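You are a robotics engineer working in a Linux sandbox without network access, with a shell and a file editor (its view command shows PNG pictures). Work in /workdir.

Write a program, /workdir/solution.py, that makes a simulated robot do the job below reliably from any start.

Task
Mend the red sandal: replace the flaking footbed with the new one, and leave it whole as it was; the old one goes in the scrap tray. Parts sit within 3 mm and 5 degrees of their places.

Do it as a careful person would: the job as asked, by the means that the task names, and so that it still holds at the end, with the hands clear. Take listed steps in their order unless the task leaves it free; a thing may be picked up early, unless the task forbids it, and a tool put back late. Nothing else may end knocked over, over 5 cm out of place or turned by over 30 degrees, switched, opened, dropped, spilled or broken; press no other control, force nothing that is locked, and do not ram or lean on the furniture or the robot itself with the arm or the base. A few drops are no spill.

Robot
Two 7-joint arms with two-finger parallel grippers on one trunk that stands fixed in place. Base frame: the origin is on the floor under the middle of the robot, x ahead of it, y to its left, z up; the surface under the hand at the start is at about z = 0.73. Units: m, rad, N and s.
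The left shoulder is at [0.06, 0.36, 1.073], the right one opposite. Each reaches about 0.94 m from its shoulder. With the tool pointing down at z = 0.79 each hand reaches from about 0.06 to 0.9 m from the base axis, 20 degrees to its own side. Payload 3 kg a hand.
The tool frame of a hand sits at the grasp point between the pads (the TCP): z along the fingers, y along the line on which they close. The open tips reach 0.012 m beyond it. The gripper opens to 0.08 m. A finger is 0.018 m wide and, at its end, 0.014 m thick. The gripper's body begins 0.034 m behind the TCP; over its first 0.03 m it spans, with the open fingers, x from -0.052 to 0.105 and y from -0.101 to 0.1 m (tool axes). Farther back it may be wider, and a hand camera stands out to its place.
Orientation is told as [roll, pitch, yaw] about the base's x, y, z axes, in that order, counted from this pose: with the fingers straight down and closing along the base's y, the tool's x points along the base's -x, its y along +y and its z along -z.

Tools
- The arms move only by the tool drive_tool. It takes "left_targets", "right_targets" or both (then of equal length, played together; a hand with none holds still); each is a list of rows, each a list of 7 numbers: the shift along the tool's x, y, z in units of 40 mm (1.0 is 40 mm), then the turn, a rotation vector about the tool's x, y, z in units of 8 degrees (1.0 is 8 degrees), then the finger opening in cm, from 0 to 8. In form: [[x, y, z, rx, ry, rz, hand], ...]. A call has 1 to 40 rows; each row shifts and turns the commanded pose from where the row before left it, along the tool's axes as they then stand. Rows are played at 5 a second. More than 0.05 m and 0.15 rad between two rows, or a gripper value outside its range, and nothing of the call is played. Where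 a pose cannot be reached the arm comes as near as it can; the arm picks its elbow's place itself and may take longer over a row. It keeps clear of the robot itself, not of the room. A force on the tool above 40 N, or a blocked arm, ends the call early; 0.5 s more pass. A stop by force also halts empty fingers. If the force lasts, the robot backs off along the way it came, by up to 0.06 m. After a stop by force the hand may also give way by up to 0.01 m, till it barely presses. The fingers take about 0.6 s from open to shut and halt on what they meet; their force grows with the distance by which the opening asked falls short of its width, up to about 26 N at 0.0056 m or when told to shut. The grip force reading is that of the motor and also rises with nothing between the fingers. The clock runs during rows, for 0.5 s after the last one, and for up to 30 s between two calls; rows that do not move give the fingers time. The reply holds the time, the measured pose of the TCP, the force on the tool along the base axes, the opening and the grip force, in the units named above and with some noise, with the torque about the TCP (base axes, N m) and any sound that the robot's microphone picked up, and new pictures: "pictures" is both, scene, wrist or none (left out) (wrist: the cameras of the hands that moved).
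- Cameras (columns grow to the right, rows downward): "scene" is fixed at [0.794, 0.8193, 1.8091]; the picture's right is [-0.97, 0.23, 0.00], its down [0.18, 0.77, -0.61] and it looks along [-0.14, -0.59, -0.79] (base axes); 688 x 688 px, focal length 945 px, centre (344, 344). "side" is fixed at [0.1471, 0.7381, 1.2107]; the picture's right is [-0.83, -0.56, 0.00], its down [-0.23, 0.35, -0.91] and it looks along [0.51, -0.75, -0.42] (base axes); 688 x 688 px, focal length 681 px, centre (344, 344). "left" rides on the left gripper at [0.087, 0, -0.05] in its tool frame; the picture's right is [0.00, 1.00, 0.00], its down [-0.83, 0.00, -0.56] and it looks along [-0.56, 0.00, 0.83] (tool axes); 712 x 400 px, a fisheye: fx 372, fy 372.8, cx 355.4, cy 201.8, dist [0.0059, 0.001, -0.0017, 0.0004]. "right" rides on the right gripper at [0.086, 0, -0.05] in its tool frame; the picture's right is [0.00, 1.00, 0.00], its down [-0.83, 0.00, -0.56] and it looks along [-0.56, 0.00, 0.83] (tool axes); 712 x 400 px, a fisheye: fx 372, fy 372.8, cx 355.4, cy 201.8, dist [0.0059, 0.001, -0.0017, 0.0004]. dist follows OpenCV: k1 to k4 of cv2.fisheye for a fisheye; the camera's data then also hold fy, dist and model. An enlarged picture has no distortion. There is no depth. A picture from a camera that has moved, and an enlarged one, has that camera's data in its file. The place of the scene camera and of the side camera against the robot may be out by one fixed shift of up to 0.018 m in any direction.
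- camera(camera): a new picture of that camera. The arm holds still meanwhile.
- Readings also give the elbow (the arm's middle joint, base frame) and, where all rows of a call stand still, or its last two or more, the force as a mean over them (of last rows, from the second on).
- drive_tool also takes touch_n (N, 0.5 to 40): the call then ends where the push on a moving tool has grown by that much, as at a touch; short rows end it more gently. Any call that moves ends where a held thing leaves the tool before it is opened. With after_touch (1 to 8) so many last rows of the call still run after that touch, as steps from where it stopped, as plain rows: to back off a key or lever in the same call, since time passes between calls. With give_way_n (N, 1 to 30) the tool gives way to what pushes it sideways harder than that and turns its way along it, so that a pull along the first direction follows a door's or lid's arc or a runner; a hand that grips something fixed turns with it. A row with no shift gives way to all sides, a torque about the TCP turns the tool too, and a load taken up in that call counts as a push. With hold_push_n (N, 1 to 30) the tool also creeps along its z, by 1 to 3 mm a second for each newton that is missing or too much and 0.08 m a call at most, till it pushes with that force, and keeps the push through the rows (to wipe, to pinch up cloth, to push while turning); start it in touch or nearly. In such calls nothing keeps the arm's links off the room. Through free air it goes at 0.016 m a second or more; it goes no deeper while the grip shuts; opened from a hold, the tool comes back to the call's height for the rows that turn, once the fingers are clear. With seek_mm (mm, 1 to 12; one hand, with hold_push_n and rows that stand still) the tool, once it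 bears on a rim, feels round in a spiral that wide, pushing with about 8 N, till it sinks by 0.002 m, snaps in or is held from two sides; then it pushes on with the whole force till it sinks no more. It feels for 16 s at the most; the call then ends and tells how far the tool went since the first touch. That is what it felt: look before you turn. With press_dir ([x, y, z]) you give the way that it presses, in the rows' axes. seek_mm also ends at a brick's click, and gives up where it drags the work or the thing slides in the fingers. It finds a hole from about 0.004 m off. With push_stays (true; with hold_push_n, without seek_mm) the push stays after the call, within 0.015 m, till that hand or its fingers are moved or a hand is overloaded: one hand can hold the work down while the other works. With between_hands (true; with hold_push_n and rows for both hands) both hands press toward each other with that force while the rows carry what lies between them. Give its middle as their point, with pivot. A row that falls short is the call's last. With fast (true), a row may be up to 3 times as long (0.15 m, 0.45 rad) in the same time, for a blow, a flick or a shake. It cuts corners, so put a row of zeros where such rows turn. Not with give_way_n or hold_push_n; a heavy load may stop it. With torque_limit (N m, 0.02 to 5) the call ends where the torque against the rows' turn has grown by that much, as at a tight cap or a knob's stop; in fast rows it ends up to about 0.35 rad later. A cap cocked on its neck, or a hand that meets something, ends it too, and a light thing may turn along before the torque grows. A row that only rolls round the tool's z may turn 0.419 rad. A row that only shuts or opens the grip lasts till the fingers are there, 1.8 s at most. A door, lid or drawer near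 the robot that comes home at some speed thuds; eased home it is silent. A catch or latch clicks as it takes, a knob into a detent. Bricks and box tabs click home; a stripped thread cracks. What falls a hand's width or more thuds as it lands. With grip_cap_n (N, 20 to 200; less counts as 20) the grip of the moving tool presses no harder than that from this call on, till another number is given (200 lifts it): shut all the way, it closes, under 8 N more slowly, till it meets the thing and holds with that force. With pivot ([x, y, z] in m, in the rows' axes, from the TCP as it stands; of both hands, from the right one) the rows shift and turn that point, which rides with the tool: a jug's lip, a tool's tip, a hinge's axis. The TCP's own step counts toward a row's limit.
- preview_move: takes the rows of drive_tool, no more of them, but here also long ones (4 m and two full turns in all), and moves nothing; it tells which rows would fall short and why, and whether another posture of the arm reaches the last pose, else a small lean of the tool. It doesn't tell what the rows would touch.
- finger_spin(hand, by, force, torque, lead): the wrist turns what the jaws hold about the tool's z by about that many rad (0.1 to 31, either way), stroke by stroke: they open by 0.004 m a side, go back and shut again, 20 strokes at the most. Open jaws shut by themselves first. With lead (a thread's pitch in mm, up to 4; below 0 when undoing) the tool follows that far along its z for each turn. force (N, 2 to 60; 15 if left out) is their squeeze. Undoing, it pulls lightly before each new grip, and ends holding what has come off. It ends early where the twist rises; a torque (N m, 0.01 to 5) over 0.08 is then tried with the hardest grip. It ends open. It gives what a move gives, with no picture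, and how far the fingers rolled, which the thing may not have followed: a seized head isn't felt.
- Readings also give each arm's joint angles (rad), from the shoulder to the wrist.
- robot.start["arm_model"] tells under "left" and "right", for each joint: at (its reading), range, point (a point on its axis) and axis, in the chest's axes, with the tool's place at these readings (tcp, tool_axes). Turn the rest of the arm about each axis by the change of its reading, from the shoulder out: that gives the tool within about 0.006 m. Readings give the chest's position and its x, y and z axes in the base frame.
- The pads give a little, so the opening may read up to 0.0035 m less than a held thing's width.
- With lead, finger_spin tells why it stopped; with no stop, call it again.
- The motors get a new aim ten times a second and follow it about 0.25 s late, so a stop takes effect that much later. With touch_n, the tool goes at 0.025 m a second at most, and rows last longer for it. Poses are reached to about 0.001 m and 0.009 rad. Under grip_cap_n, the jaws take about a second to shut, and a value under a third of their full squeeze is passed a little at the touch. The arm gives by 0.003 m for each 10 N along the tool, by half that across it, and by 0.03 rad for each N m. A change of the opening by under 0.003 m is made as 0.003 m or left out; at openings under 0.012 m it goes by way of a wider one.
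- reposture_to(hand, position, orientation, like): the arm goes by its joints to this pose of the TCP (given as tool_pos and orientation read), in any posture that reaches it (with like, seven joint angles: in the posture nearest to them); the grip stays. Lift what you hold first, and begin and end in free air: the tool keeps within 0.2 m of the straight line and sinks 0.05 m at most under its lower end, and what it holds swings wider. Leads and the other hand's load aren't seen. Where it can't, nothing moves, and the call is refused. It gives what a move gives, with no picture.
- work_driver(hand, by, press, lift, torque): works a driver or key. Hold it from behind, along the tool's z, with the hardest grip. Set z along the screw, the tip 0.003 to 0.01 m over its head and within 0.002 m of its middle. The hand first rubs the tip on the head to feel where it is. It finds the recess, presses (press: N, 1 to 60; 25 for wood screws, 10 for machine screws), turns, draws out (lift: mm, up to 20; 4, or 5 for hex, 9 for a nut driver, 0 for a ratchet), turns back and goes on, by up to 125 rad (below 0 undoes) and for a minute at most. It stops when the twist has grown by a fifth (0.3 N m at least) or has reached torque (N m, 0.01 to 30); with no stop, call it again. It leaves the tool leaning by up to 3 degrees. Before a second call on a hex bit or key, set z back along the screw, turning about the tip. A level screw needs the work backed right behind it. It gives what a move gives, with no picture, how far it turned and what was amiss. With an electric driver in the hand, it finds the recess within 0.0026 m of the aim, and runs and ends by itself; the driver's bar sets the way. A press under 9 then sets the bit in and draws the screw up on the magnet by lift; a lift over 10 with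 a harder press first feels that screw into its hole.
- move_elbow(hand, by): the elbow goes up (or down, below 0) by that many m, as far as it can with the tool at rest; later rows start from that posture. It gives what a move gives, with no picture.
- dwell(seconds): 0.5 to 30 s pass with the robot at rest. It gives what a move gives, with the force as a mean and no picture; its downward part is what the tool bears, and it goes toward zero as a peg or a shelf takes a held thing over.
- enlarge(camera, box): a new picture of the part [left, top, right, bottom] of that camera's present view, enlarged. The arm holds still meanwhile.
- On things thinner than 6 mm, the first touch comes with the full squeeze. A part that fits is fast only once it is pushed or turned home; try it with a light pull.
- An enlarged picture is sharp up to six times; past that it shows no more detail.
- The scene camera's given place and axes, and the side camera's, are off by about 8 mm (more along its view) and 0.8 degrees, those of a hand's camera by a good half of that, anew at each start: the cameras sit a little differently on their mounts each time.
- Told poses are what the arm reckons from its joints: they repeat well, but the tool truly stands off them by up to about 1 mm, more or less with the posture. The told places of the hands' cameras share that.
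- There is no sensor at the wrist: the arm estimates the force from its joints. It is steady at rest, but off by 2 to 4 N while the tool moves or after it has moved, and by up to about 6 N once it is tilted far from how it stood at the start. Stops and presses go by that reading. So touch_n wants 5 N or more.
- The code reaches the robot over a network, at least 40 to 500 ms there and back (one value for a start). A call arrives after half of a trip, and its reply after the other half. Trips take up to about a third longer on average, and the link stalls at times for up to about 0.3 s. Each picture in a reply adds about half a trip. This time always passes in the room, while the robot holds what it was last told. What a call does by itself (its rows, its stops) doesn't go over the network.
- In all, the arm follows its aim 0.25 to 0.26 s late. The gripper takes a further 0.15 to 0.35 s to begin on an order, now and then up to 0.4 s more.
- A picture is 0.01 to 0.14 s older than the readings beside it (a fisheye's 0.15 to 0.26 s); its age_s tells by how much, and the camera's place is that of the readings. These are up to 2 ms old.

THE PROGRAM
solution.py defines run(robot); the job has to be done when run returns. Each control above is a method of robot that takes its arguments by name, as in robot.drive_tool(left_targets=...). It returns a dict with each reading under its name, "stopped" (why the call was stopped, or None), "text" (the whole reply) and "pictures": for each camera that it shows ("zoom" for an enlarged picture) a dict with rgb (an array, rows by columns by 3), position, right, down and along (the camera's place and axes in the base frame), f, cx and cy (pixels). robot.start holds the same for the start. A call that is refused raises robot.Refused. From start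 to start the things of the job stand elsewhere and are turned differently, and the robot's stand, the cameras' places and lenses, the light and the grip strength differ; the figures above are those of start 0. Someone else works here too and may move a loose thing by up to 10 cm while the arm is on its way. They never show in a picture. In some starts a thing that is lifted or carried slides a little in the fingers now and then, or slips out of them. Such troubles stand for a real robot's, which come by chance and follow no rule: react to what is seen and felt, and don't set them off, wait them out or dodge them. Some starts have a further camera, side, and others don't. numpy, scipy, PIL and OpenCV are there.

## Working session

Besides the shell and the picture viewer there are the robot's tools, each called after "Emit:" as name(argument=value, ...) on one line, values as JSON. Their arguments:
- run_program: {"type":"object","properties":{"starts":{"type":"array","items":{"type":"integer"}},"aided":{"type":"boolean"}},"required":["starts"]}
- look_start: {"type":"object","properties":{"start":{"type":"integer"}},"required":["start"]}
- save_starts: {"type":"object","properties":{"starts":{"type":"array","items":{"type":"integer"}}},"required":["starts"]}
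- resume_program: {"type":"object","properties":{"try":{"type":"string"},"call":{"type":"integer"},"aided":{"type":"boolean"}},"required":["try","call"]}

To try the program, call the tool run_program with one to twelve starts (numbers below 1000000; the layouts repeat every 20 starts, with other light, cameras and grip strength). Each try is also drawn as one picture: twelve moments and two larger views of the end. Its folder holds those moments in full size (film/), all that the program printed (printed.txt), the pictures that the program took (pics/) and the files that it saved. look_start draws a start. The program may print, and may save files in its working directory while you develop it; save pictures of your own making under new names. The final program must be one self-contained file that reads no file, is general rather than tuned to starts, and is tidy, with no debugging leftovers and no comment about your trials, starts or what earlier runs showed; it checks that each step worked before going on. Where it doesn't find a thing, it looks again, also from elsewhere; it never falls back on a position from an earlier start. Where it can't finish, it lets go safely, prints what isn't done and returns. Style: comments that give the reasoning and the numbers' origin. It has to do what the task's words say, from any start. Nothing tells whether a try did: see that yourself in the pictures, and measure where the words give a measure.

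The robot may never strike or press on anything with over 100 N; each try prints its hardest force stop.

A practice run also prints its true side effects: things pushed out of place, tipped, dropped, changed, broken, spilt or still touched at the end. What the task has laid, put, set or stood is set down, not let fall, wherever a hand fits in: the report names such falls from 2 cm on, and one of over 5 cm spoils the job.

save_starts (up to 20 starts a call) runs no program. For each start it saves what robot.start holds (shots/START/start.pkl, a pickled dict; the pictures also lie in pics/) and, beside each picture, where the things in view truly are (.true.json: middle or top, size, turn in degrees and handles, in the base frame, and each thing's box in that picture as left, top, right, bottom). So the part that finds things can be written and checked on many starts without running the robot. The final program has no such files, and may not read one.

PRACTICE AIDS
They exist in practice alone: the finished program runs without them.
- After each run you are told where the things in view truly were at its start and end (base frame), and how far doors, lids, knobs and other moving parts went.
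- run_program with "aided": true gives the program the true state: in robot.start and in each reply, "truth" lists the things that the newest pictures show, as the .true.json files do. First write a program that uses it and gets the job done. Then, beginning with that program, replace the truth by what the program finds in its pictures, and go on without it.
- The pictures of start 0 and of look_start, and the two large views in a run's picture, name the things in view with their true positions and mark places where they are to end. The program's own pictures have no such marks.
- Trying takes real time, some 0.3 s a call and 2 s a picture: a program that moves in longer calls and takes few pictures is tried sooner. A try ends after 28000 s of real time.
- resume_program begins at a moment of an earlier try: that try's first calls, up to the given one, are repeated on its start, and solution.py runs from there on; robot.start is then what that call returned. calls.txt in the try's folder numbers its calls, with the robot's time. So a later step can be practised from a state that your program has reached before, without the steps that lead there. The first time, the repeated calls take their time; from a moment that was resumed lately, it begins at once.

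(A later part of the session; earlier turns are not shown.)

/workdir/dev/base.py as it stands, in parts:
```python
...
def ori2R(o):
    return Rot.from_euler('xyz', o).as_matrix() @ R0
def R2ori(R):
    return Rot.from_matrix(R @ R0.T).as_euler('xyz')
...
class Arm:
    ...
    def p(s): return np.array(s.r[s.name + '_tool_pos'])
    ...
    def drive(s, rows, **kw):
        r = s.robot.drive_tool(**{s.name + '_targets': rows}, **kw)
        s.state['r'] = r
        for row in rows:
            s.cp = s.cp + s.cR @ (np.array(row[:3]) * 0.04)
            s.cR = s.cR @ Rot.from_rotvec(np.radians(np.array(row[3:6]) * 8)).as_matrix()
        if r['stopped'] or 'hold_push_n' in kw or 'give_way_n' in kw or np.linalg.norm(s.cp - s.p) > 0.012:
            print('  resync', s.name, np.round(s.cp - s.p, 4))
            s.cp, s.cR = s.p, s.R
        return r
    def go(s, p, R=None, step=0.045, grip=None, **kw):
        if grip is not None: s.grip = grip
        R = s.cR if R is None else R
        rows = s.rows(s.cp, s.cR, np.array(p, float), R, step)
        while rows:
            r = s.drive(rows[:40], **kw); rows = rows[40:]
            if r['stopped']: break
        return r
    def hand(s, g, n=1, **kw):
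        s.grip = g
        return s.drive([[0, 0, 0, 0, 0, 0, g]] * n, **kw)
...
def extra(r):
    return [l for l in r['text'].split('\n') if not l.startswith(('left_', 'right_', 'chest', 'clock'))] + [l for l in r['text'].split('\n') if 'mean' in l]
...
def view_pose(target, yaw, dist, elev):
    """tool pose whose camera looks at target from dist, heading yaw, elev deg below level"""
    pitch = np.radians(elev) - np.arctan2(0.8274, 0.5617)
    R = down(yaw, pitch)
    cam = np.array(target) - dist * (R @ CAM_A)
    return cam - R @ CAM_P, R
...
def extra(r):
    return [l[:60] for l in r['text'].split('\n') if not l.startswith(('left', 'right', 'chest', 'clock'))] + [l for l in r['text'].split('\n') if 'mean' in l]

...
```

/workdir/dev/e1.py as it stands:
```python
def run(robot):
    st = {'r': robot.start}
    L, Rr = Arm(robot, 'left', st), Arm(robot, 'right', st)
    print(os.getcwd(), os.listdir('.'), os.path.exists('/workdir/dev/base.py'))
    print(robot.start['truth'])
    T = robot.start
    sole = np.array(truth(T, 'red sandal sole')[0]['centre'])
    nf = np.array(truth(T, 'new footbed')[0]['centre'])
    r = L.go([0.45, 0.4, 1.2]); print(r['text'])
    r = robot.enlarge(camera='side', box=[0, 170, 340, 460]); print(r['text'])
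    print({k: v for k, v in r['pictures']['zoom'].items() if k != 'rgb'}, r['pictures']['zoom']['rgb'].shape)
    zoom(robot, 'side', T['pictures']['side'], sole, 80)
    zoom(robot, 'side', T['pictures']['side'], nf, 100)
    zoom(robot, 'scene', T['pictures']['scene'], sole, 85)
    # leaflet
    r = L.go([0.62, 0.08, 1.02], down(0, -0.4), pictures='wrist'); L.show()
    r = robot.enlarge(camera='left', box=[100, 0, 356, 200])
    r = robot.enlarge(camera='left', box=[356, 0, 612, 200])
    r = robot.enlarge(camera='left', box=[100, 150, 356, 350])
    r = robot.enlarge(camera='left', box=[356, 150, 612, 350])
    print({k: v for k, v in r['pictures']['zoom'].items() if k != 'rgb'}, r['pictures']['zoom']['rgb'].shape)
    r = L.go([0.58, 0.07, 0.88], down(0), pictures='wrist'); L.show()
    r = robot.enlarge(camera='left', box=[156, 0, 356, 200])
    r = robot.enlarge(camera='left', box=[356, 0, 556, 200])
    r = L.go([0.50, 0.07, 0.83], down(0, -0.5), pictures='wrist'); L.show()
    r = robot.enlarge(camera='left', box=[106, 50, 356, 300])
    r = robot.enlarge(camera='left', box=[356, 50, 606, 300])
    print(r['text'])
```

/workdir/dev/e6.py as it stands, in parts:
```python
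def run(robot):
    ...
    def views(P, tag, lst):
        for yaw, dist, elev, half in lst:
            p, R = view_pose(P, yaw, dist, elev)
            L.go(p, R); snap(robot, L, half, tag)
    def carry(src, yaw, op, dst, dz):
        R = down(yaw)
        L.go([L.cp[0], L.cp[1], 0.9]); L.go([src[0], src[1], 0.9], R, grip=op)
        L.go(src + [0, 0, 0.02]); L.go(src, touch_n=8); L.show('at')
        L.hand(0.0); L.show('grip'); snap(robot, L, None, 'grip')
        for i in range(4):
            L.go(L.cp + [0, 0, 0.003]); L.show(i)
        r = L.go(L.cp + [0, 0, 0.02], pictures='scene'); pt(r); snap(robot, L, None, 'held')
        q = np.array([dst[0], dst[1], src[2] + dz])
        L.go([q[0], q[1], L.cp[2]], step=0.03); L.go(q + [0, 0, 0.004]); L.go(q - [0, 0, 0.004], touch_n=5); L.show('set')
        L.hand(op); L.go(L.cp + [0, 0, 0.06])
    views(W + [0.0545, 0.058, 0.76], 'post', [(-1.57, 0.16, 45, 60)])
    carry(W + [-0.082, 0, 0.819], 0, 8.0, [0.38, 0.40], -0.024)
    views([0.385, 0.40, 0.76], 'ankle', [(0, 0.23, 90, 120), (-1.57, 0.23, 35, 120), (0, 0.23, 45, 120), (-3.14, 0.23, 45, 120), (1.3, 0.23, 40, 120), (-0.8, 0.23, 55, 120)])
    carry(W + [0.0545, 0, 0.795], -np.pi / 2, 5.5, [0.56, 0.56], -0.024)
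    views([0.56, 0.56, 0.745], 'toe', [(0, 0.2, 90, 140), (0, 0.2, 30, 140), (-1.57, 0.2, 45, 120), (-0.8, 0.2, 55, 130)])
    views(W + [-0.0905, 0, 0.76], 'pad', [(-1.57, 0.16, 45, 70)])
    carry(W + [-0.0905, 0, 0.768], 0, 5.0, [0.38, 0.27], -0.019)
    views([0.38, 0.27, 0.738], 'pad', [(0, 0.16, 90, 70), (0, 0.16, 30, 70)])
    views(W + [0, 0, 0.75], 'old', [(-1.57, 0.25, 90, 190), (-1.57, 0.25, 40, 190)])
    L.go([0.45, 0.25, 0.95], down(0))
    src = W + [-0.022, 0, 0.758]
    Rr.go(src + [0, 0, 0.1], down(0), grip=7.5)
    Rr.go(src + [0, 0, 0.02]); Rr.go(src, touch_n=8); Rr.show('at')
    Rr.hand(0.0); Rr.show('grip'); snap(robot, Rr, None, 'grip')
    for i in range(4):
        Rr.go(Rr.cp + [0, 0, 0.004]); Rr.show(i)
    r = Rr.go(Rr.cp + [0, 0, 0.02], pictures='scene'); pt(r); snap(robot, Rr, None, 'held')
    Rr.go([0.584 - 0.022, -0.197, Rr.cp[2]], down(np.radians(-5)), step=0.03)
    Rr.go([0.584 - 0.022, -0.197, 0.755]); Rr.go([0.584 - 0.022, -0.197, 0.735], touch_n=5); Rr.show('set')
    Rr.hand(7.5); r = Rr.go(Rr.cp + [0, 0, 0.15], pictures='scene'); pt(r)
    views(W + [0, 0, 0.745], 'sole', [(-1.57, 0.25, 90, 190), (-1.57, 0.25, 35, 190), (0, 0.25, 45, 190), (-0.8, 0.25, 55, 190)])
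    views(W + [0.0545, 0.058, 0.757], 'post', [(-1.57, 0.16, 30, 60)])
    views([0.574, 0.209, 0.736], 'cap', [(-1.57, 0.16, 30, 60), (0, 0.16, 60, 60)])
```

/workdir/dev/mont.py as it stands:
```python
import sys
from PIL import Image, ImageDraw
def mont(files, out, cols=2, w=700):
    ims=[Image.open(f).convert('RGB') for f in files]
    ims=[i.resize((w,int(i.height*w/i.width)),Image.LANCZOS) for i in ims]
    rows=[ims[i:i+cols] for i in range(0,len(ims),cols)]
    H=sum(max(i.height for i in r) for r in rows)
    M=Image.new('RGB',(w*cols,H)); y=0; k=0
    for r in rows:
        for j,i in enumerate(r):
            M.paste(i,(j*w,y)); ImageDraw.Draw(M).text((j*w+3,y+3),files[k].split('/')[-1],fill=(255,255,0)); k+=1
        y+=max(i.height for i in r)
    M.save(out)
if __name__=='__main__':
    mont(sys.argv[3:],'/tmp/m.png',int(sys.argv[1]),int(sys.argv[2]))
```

```bash
cd /workdir; sed -e "s/ M \[[^]]*\]//" runs/007_start0/printed.txt | grep -v -e '^     [bnsl]' | cut -c1-260 | head -60; ls runs/007_start0/*.pkl | tr '\n' ' '
```

```text
at t=180.8 left [0.4168, 0.0709, 0.818] [0.007, 0.002, -0.004] F [1.1, 0.7, 0.3] gap 0.0799 gf 0.0 []
grip t=182.7 left [0.4168, 0.0709, 0.8181] [0.007, 0.002, -0.004] F [1.2, 0.7, 0.2] gap 0.0645 gf 25.8 []
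0 t=184.2 left [0.4169, 0.0711, 0.8212] [0.007, 0.002, -0.004] F [0.7, 0.8, -1.3] gap 0.0645 gf 26.0 []
1 t=185.2 left [0.4169, 0.071, 0.8248] [0.005, 0.002, -0.003] F [0.5, -0.3, -1.3] gap 0.0645 gf 25.7 []
2 t=186.3 left [0.4165, 0.0709, 0.8276] [0.007, 0.002, -0.005] F [-0.1, 0.1, -1.9] gap 0.0645 gf 25.5 []
3 t=187.3 left [0.4168, 0.0708, 0.8302] [0.007, 0.002, -0.003] F [-0.3, -0.6, -0.9] gap 0.0645 gf 25.7 []
     red sandal sole [0.499, 0.071, 0.747] 1.0 0
     heel pad [0.409, 0.071, 0.757] -2.0 0
     toe strap [0.553, 0.072, 0.775] 1.0 0
     ankle strap [0.421, 0.071, 0.818] 0.0 0
     flaking footbed [0.499, 0.071, 0.751] 0.0 0
  resync left [-0.0019  0.0005 -0.0034]
set t=194.7 left [0.3819, 0.3995, 0.7944] [0.007, 0.002, -0.003] F [0.3, -0.4, -0.3] gap 0.0645 gf 25.6 ['stopped in row 1 (left hand): the force on the tool passed its limit at 40 N (the readings are from after the stop); the commanded pose is now the measure
  resync left [-0.0223 -0.0296  0.0049]
  resync left [-0.0094 -0.0075 -0.0006]
  resync left [-0.0194  0.1006  0.0158]
  resync left [ 1.789e-01 -2.581e-01 -1.000e-04]
at t=225.1 left [0.554, 0.0712, 0.7959] [-0.003, -0.269, 1.466] F [1.0, 0.7, 0.9] gap 0.0545 gf 0.0 []
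grip t=227.0 left [0.554, 0.0712, 0.7955] [-0.003, -0.269, 1.466] F [0.6, 0.6, 0.8] gap 0.0394 gf 26.0 []
0 t=228.5 left [0.5541, 0.0714, 0.798] [-0.003, -0.269, 1.468] F [-0.4, 0.1, 0.3] gap 0.0394 gf 25.6 []
1 t=229.5 left [0.554, 0.0716, 0.8012] [-0.003, -0.269, 1.468] F [0.0, -0.2, -0.2] gap 0.0394 gf 26.1 []
2 t=230.5 left [0.554, 0.0715, 0.8048] [-0.003, -0.269, 1.466] F [0.4, -1.4, -0.5] gap 0.0394 gf 26.0 []
3 t=231.5 left [0.554, 0.0714, 0.8077] [-0.003, -0.269, 1.466] F [-0.6, -1.4, -0.5] gap 0.0394 gf 25.9 []
     red sandal sole [0.499, 0.071, 0.747] 1.0 0
     heel pad [0.409, 0.071, 0.757] -2.0 0
     toe strap [0.554, 0.072, 0.806] 1.0 0
     ankle strap [0.386, 0.399, 0.762] 0.0 0
     flaking footbed [0.499, 0.071, 0.751] 0.0 0
  resync left [ 0.0027  0.3051 -0.0017]
  resync left [ 0.0029  0.3018 -0.0536]
  resync left [ 0.0021  0.2992 -0.0615]
set t=237.5 left [0.5579, 0.2608, 0.8285] [-0.014, -0.267, 1.484] F [-0.2, -2.5, -1.1] gap 0.0394 gf 26.4 ['left hand out of reach, approached as far as the arm can: row 1 (row 1: joint 7 at its end (1 is at the shoulder); short by 0.041 m and 0.0 rad)']
  resync left [0.0007 0.0012 0.0304]
  resync left [ 0.0463  0.3004 -0.003 ]
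  resync left [-0.0708  0.3004 -0.0203]
  resync left [ 0.0028  0.3475 -0.0044]
  resync left [-0.0164  0.3201  0.0021]
  resync left [-0.1485 -0.1698 -0.0177]
  resync left [-0.1469 -0.1879  0.0006]
at t=255.2 left [0.4092, 0.0709, 0.7688] [-0.017, -0.276, 1.503] F [-2.5, 1.0, 2.5] gap 0.0505 gf 0.8 []
grip t=256.9 left [0.409, 0.0711, 0.7689] [-0.017, -0.277, 1.503] F [-1.8, 2.3, 3.8] gap 0.0335 gf 26.3 []
0 t=258.4 left [0.4091, 0.0711, 0.7705] [-0.017, -0.279, 1.504] F [-0.7, 0.4, -1.1] gap 0.0335 gf 26.2 []
1 t=259.4 left [0.4091, 0.0712, 0.7735] [-0.018, -0.279, 1.503] F [-0.3, 0.5, -0.4] gap 0.0335 gf 26.2 []
2 t=260.4 left [0.4091, 0.0713, 0.7765] [-0.018, -0.279, 1.503] F [0.5, -0.6, -0.8] gap 0.0335 gf 25.8 []
3 t=261.4 left [0.409, 0.0712, 0.7794] [-0.017, -0.279, 1.505] F [0.3, -0.6, -1.3] gap 0.0335 gf 25.6 []
     red sandal sole [0.499, 0.071, 0.747] 1.0 0
     heel pad [0.409, 0.071, 0.788] -2.0 0
     toe strap [0.481, 0.263, 0.751] 154.0 178
     ankle strap [0.386, 0.399, 0.762] 0.0 0
     flaking footbed [0.499, 0.071, 0.751] 0.0 0
  resync left [ 0.      0.0009 -0.0044]
set t=268.7 left [0.38, 0.2691, 0.7494] [-0.019, -0.277, 1.503] F [0.8, -1.4, 1.3] gap 0.0335 gf 26.1 ["stopped in row 1 (left hand): the force on the tool changed by as much as was asked; the commanded pose now lies on the row's line, as far along as the tool
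  resync left [ 0.038   0.0008 -0.0015]
  resync left [-0.0444  0.0008  0.0011]
  resync left [ 0.1138 -0.2418  0.1006]
  resync left [ 0.1137 -0.1036  0.0767]
  resync left [ 0.0646 -0.0193  0.1405]
at t=284.4 right [0.4772, 0.0705, 0.7582] [-0.002, 0.0, 0.0] F [-0.6, -3.3, 2.5] gap 0.0751 gf 0.0 []
grip t=286.3 right [0.4771, 0.0705, 0.7578] [-0.004, 0.0, -0.002] F [-1.0, -3.6, 2.2] gap 0.0608 gf 25.7 []
0 t=287.9 right [0.4769, 0.0703, 0.7617] [-0.002, 0.0, -0.002] F [-0.8, -1.8, -0.7] gap 0.0608 gf 26.2 []
runs/007_start0/v_000_post.pkl runs/007_start0/v_001_grip.pkl runs/007_start0/v_002_held.pkl runs/007_start0/v_003_ankle.pkl runs/007_start0/v_004_ankle.pkl runs/007_start0/v_005_ankle.pkl runs/007_start0/v_006_ankle.pkl runs/007_start0/v_007_ankle.pkl runs/007_start0/v_008_ankle.pkl runs/007_start0/v_009_grip.pkl runs/007_start0/v_010_held.pkl runs/007_start0/v_011_toe.pkl runs/007_start0/v_012_toe.pkl runs/007_start0/v_013_toe.pkl runs/007_start0/v_014_toe.pkl runs/007_start0/v_015_pad.pkl runs/007_start0/v_016_grip.pkl runs/007_start0/v_017_held.pkl runs/007_start0/v_018_pad.pkl runs/007_start0/v_019_pad.pkl runs/007_start0/v_020_old.pkl runs/007_start0/v_021_old.pkl runs/007_start0/v_022_grip.pkl runs/007_start0/v_023_held.pkl runs/007_start0/v_024_sole.pkl runs/007_start0/v_025_sole.pkl runs/007_start0/v_026_sole.pkl runs/007_start0/v_027_sole.pkl runs/007_start0/v_028_post.pkl runs/007_start0/v_029_cap.pkl runs/007_start0/v_030_cap.pkl 
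```

View /workdir/runs/007_start0/film.png

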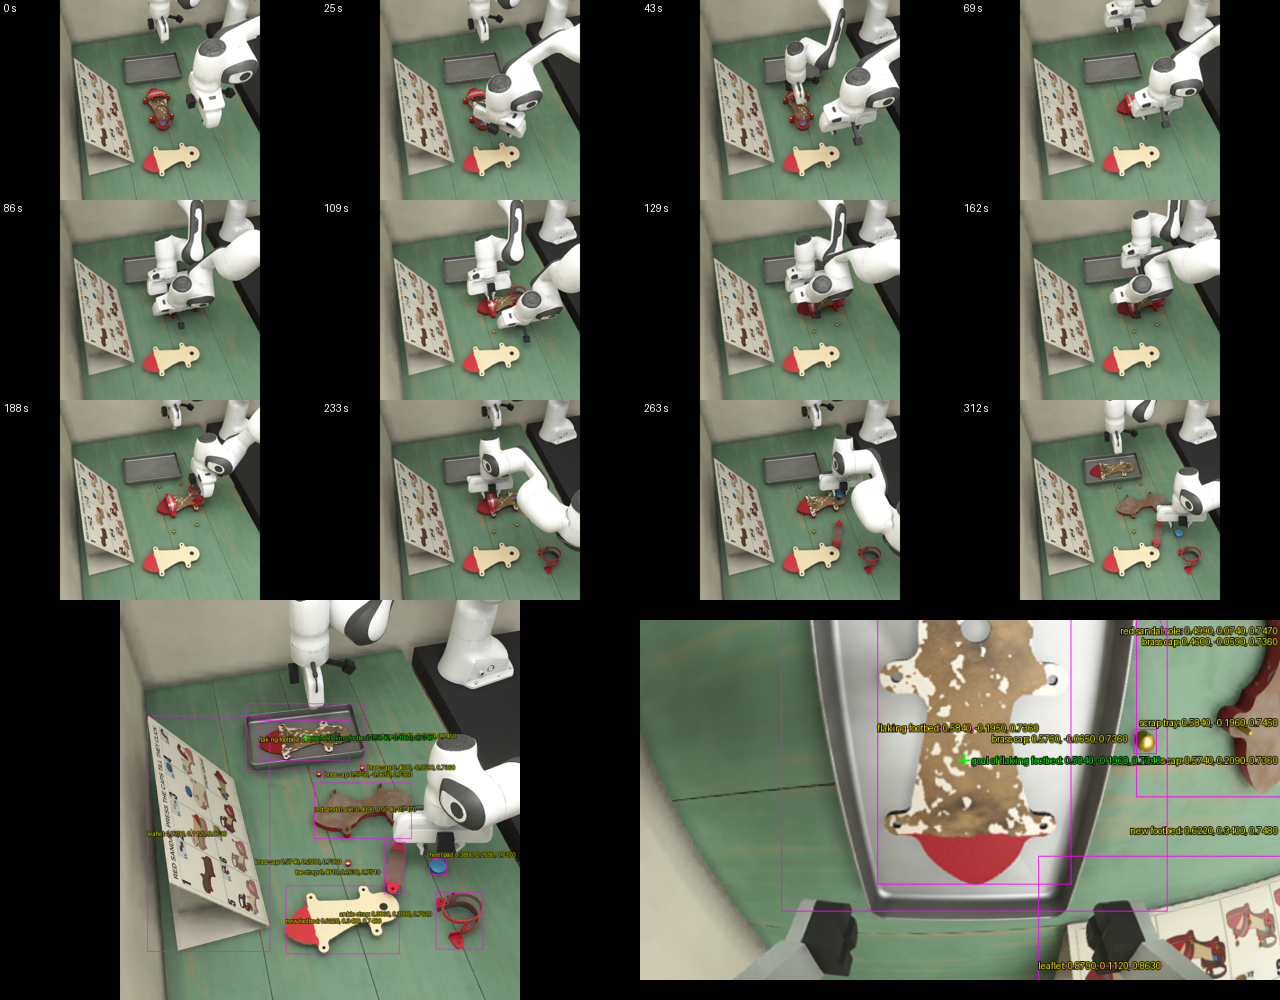

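```bash
cd /workdir && python3 - <<'EOF'
s=open('dev/base.py').read()
s=s.replace("""        rows = s.rows(s.cp, s.cR, np.array(p, float), R, step)
""","""        p = np.array(p, float)
        a, b = s.euler(s.cR), s.euler(R)
        n = max(1, int(np.ceil(max(np.linalg.norm(p - s.cp) / step, np.abs(b - a).sum() / 0.14))))
        rows = []
        for i in range(n):
            rows += s.rows(s.cp + (p - s.cp) * i / n, ori2R(a + (b - a) * i / n), s.cp + (p - s.cp) * (i + 1) / n, ori2R(a + (b - a) * (i + 1) / n), 0.05, 0.15)
""")
s=s.replace("""    def hand(s""","""    def euler(s, R):
        e = R2ori(R); mid = -0.8 if s.name == 'left' else 0.8
        e[2] = (e[2] - mid + np.pi) % (2 * np.pi) - np.pi + mid
        return e
    def hand(s""")
s=s.replace("np.round(s.cp - s.p, 4))","np.round(s.cp - s.p, 4), extra(r))")
open('dev/base.py','w').write(s)
s=open('dev/e6.py').read()
s=s.replace("L.go(q - [0, 0, 0.004], touch_n=5)","L.go(q - [0, 0, 0.004], step=0.001, touch_n=5)")
s=s.replace("Rr.go([0.584 - 0.022, -0.197, 0.755]); Rr.go([0.584 - 0.022, -0.197, 0.735], touch_n=5)","Rr.go([0.584 - 0.022, -0.197, 0.752]); Rr.go([0.584 - 0.022, -0.197, 0.735], step=0.001, touch_n=5)")
s=s.replace("[0.38, 0.40], -0.024","[0.40, 0.34], -0.024").replace("[0.385, 0.40, 0.76], 'ankle', [(0, 0.23, 90, 120), (-1.57, 0.23, 35, 120), (0, 0.23, 45, 120), (-3.14, 0.23, 45, 120), (1.3, 0.23, 40, 120), (-0.8, 0.23, 55, 120)]","[0.405, 0.34, 0.76], 'ankle', [(0, 0.23, 90, 120), (-1.57, 0.23, 35, 120), (-2.9, 0.23, 45, 120), (-0.8, 0.23, 55, 120), (1.2, 0.23, 45, 120), (0, 0.23, 55, 120)]")
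s=s.replace("[0.38, 0.27], -0.019","[0.50, 0.46], -0.019").replace("views([0.38, 0.27, 0.738], 'pad', [(0, 0.16, 90, 70), (0, 0.16, 30, 70)])","views([0.50, 0.46, 0.738], 'pad', [(-1.57, 0.16, 90, 70), (-1.57, 0.16, 25, 70)])")
s=s.replace("[0.56, 0.56]","[0.60, 0.54]").replace("[0.56, 0.56, 0.745]","[0.60, 0.54, 0.745]")
s=s.replace("p, R = view_pose(P, yaw, dist, elev)\n            L.go(p, R)","p, R = view_pose(P, yaw, dist, elev)\n            L.go([L.cp[0], L.cp[1], max(L.cp[2], 0.88)]); L.go([p[0], p[1], max(p[2], 0.88)], R); L.go(p)")
open('dev/e6.py','w').write(s)
EOF
cat dev/base.py dev/e6.py > solution.py
```

```text
(no output)
```

Emit:
resume_program(try="006_start0", call=114, aided=true)

```text
start 0: the program ran to its end; ended at 407 s after 161 calls; force stops 0; side effects: none; picture: runs/008_start0/film.png
truly, at the start (base frame, m): red sandal sole middle [0.611, 0.072, 0.747], turned -92.0 degrees; new footbed middle [0.622, 0.34, 0.748], turned 0.0 degrees; heel pad middle [0.613, 0.162, 0.757], turned -92.0 degrees; toe strap middle [0.609, 0.017, 0.775], turned -92.0 degrees; ankle strap middle [0.613, 0.15, 0.786], turned -92.0 degrees; brass cap middle [0.551, 0.019, 0.763], turned -92.0 degrees; brass cap middle [0.667, 0.015, 0.763], turned -92.0 degrees; brass cap middle [0.563, 0.133, 0.763], turned -92.0 degrees; brass cap middle [0.661, 0.13, 0.763], turned -92.0 degrees; flaking footbed middle [0.611, 0.072, 0.751], turned -92.0 degrees; scrap tray top [0.584, -0.197, 0.734], turned -95.0 degrees; scrap tray middle [0.584, -0.197, 0.745], turned -95.0 degrees
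truly, at the end (base frame, m): red sandal sole middle [0.499, 0.074, 0.747], turned 0.0 degrees; new footbed middle [0.622, 0.34, 0.748], turned 0.0 degrees; heel pad middle [0.502, 0.459, 0.737], turned -2.0 degrees; toe strap middle [0.599, 0.541, 0.751], turned 1.0 degrees; ankle strap middle [0.405, 0.339, 0.762], turned 0.0 degrees; brass cap middle [0.575, -0.065, 0.736], turned 1.0 degrees; brass cap middle [0.574, 0.209, 0.736], turned 1.0 degrees; brass cap middle [0.46, -0.059, 0.736], turned 0.0 degrees; brass cap middle [0.46, 0.2, 0.736], turned 1.0 degrees; flaking footbed middle [0.583, -0.197, 0.736], turned -5.0 degrees; scrap tray top [0.584, -0.198, 0.734], turned -94.0 degrees; scrap tray middle [0.584, -0.198, 0.745], turned -94.0 degrees; leaflet middle [0.879, 0.112, 0.863], turned -88.0 degrees
 [0.9, -1.7, 0.9] M [0.19, 0.12, -0.06] gap 0.0616 gf 25.8 []
0 t=353.1 right [0.4782, 0.0703, 0.7625] [-0.002, 0.002, -0.004] F [1.4, -1.9, -0.2] M [0.28, 0.21, 0.03] gap 0.0616 gf 26.5 []
1 t=354.1 right [0.4783, 0.0703, 0.7662] [-0.002, 0.002, -0.005] F [1.1, -2.1, -0.4] M [0.3, 0.1, -0.09] gap 0.0616 gf 26.2 []
2 t=355.1 right [0.4784, 0.0703, 0.7707] [-0.002, 0.0, -0.004] F [-0.2, -1.8, 0.0] M [0.19, -0.01, 0.04] gap 0.0616 gf 26.0 []
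3 t=356.1 right [0.4782, 0.0704, 0.7746] [-0.002, 0.0, -0.004] F [0.4, -1.3, -1.8] M [0.14, 0.12, -0.01] gap 0.0616 gf 25.9 []
     red sandal sole [0.499, 0.074, 0.747] 0.0 0
     new footbed [0.622, 0.34, 0.748] 0.0 0
     heel pad [0.502, 0.459, 0.737] -2.0 0
     toe strap [0.599, 0.541, 0.751] 1.0 0
     ankle strap [0.405, 0.339, 0.762] 0.0 0
     brass cap [0.575, -0.065, 0.736] 1.0 0
     brass cap [0.574, 0.209, 0.736] 1.0 0
     brass cap [0.46, -0.059, 0.736] 0.0 0
     brass cap [0.46, 0.2, 0.736] 1.0 0
     flaking footbed [0.499, 0.074, 0.787] 0.0 0
     scrap tray [0.584, -0.197, 0.745] -95.0 0
     leaflet [0.879, 0.112, 0.863] -88.0 0
  resync right [-0.0001  0.0008 -0.0111] ["stopped in row 11 (right hand): the force on the tool changed by as much as was asked; the commanded pose now lies on the row's line, as far along as the tool got"]
set t=364.6 right [0.5621, -0.1978, 0.7461] [0.0, 0.0, -0.096] F [0.9, -0.2, 1.3] M [0.15, 0.21, 0.05] gap 0.0616 gf 25.9 ["stopped in row 11 (right hand): the force on the tool changed by as much as was asked; the commanded pose now lies on the row's line, as far along as the tool got"]
     red sandal sole [0.499, 0.074, 0.747] 0.0 0
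     new footbed [0.622, 0.34, 0.748] 0.0 0
     heel pad [0.502, 0.459, 0.737] -2.0 0
     toe strap [0.599, 0.541, 0.751] 1.0 0
     ankle strap [0.405, 0.339, 0.762] 0.0 0
     brass cap [0.575, -0.065, 0.736] 1.0 0
     brass cap [0.574, 0.209, 0.736] 1.0 0
     brass cap [0.46, -0.059, 0.736] 0.0 0
     brass cap [0.46, 0.2, 0.736] 1.0 0
     flaking footbed [0.583, -0.197, 0.736] -5.0 0
     scrap tray [0.584, -0.198, 0.745] -94.0 0
     leaflet [0.879, 0.112, 0.863] -88.0 0
  resync left [ 0.0053 -0.0143 -0.004 ] ['left hand out of reach, approached as far as the arm can: row 16 (row 16: the arm would meet the other arm; short by 0.014 m and 0.105 rad)']
  resync left [ 0.0054 -0.0143 -0.0041] ['left hand out of reach, approached as far as the arm can: row 1 (row 1: the arm would meet the other arm; short by 0.016 m and 0.0 rad)']
```

```bash
cd /workdir; cat > dev/vm.py <<'EOF'
import sys,pickle
from PIL import Image
sys.path.insert(0,'/workdir/dev')
from mont import mont
fs=[]
for f in sys.argv[3:]:
    o='/tmp/'+f.split('/')[-1][:-4]+'.png'
    Image.fromarray(pickle.load(open(f,'rb'))['c']['rgb']).save(o); fs.append(o)
mont(fs,'/tmp/m.png',int(sys.argv[1]),int(sys.argv[2]))
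EOF
cd runs/008_start0; python3 ../../dev/vm.py 3 560 v_00[3-8]* v_01[1-3]*
```

```text
(no output)
```

View /tmp/m.png

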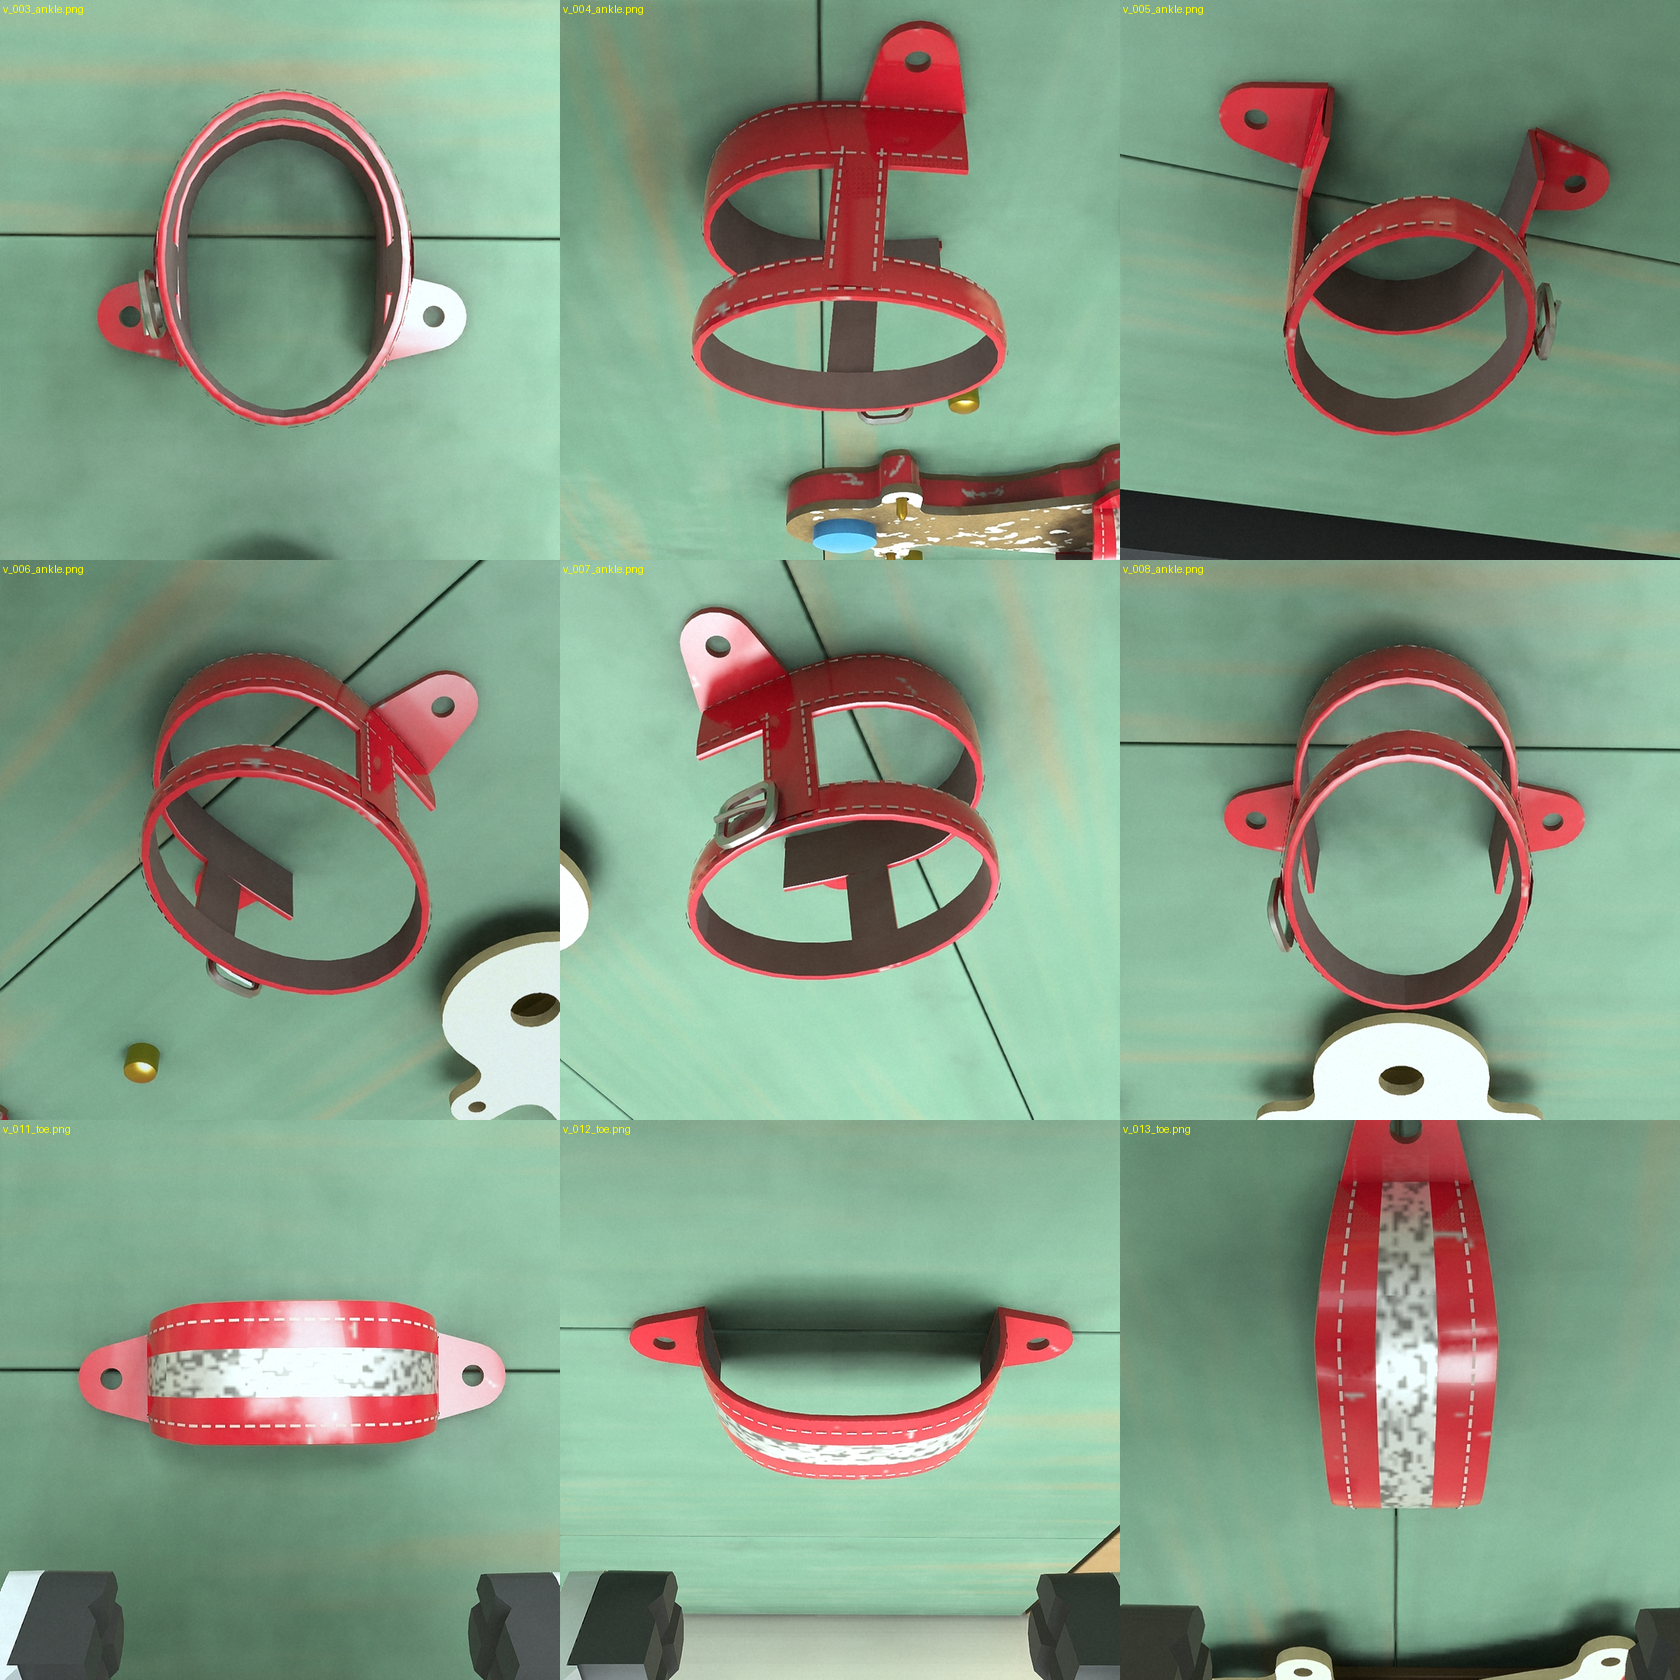

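```bash
cd /workdir/runs/008_start0; python3 ../../dev/vm.py 3 520 v_000* v_028* v_029* v_015* v_019* v_024* v_025* v_026* v_020* v_002* v_010* v_023*
```

```text
(no output)
```

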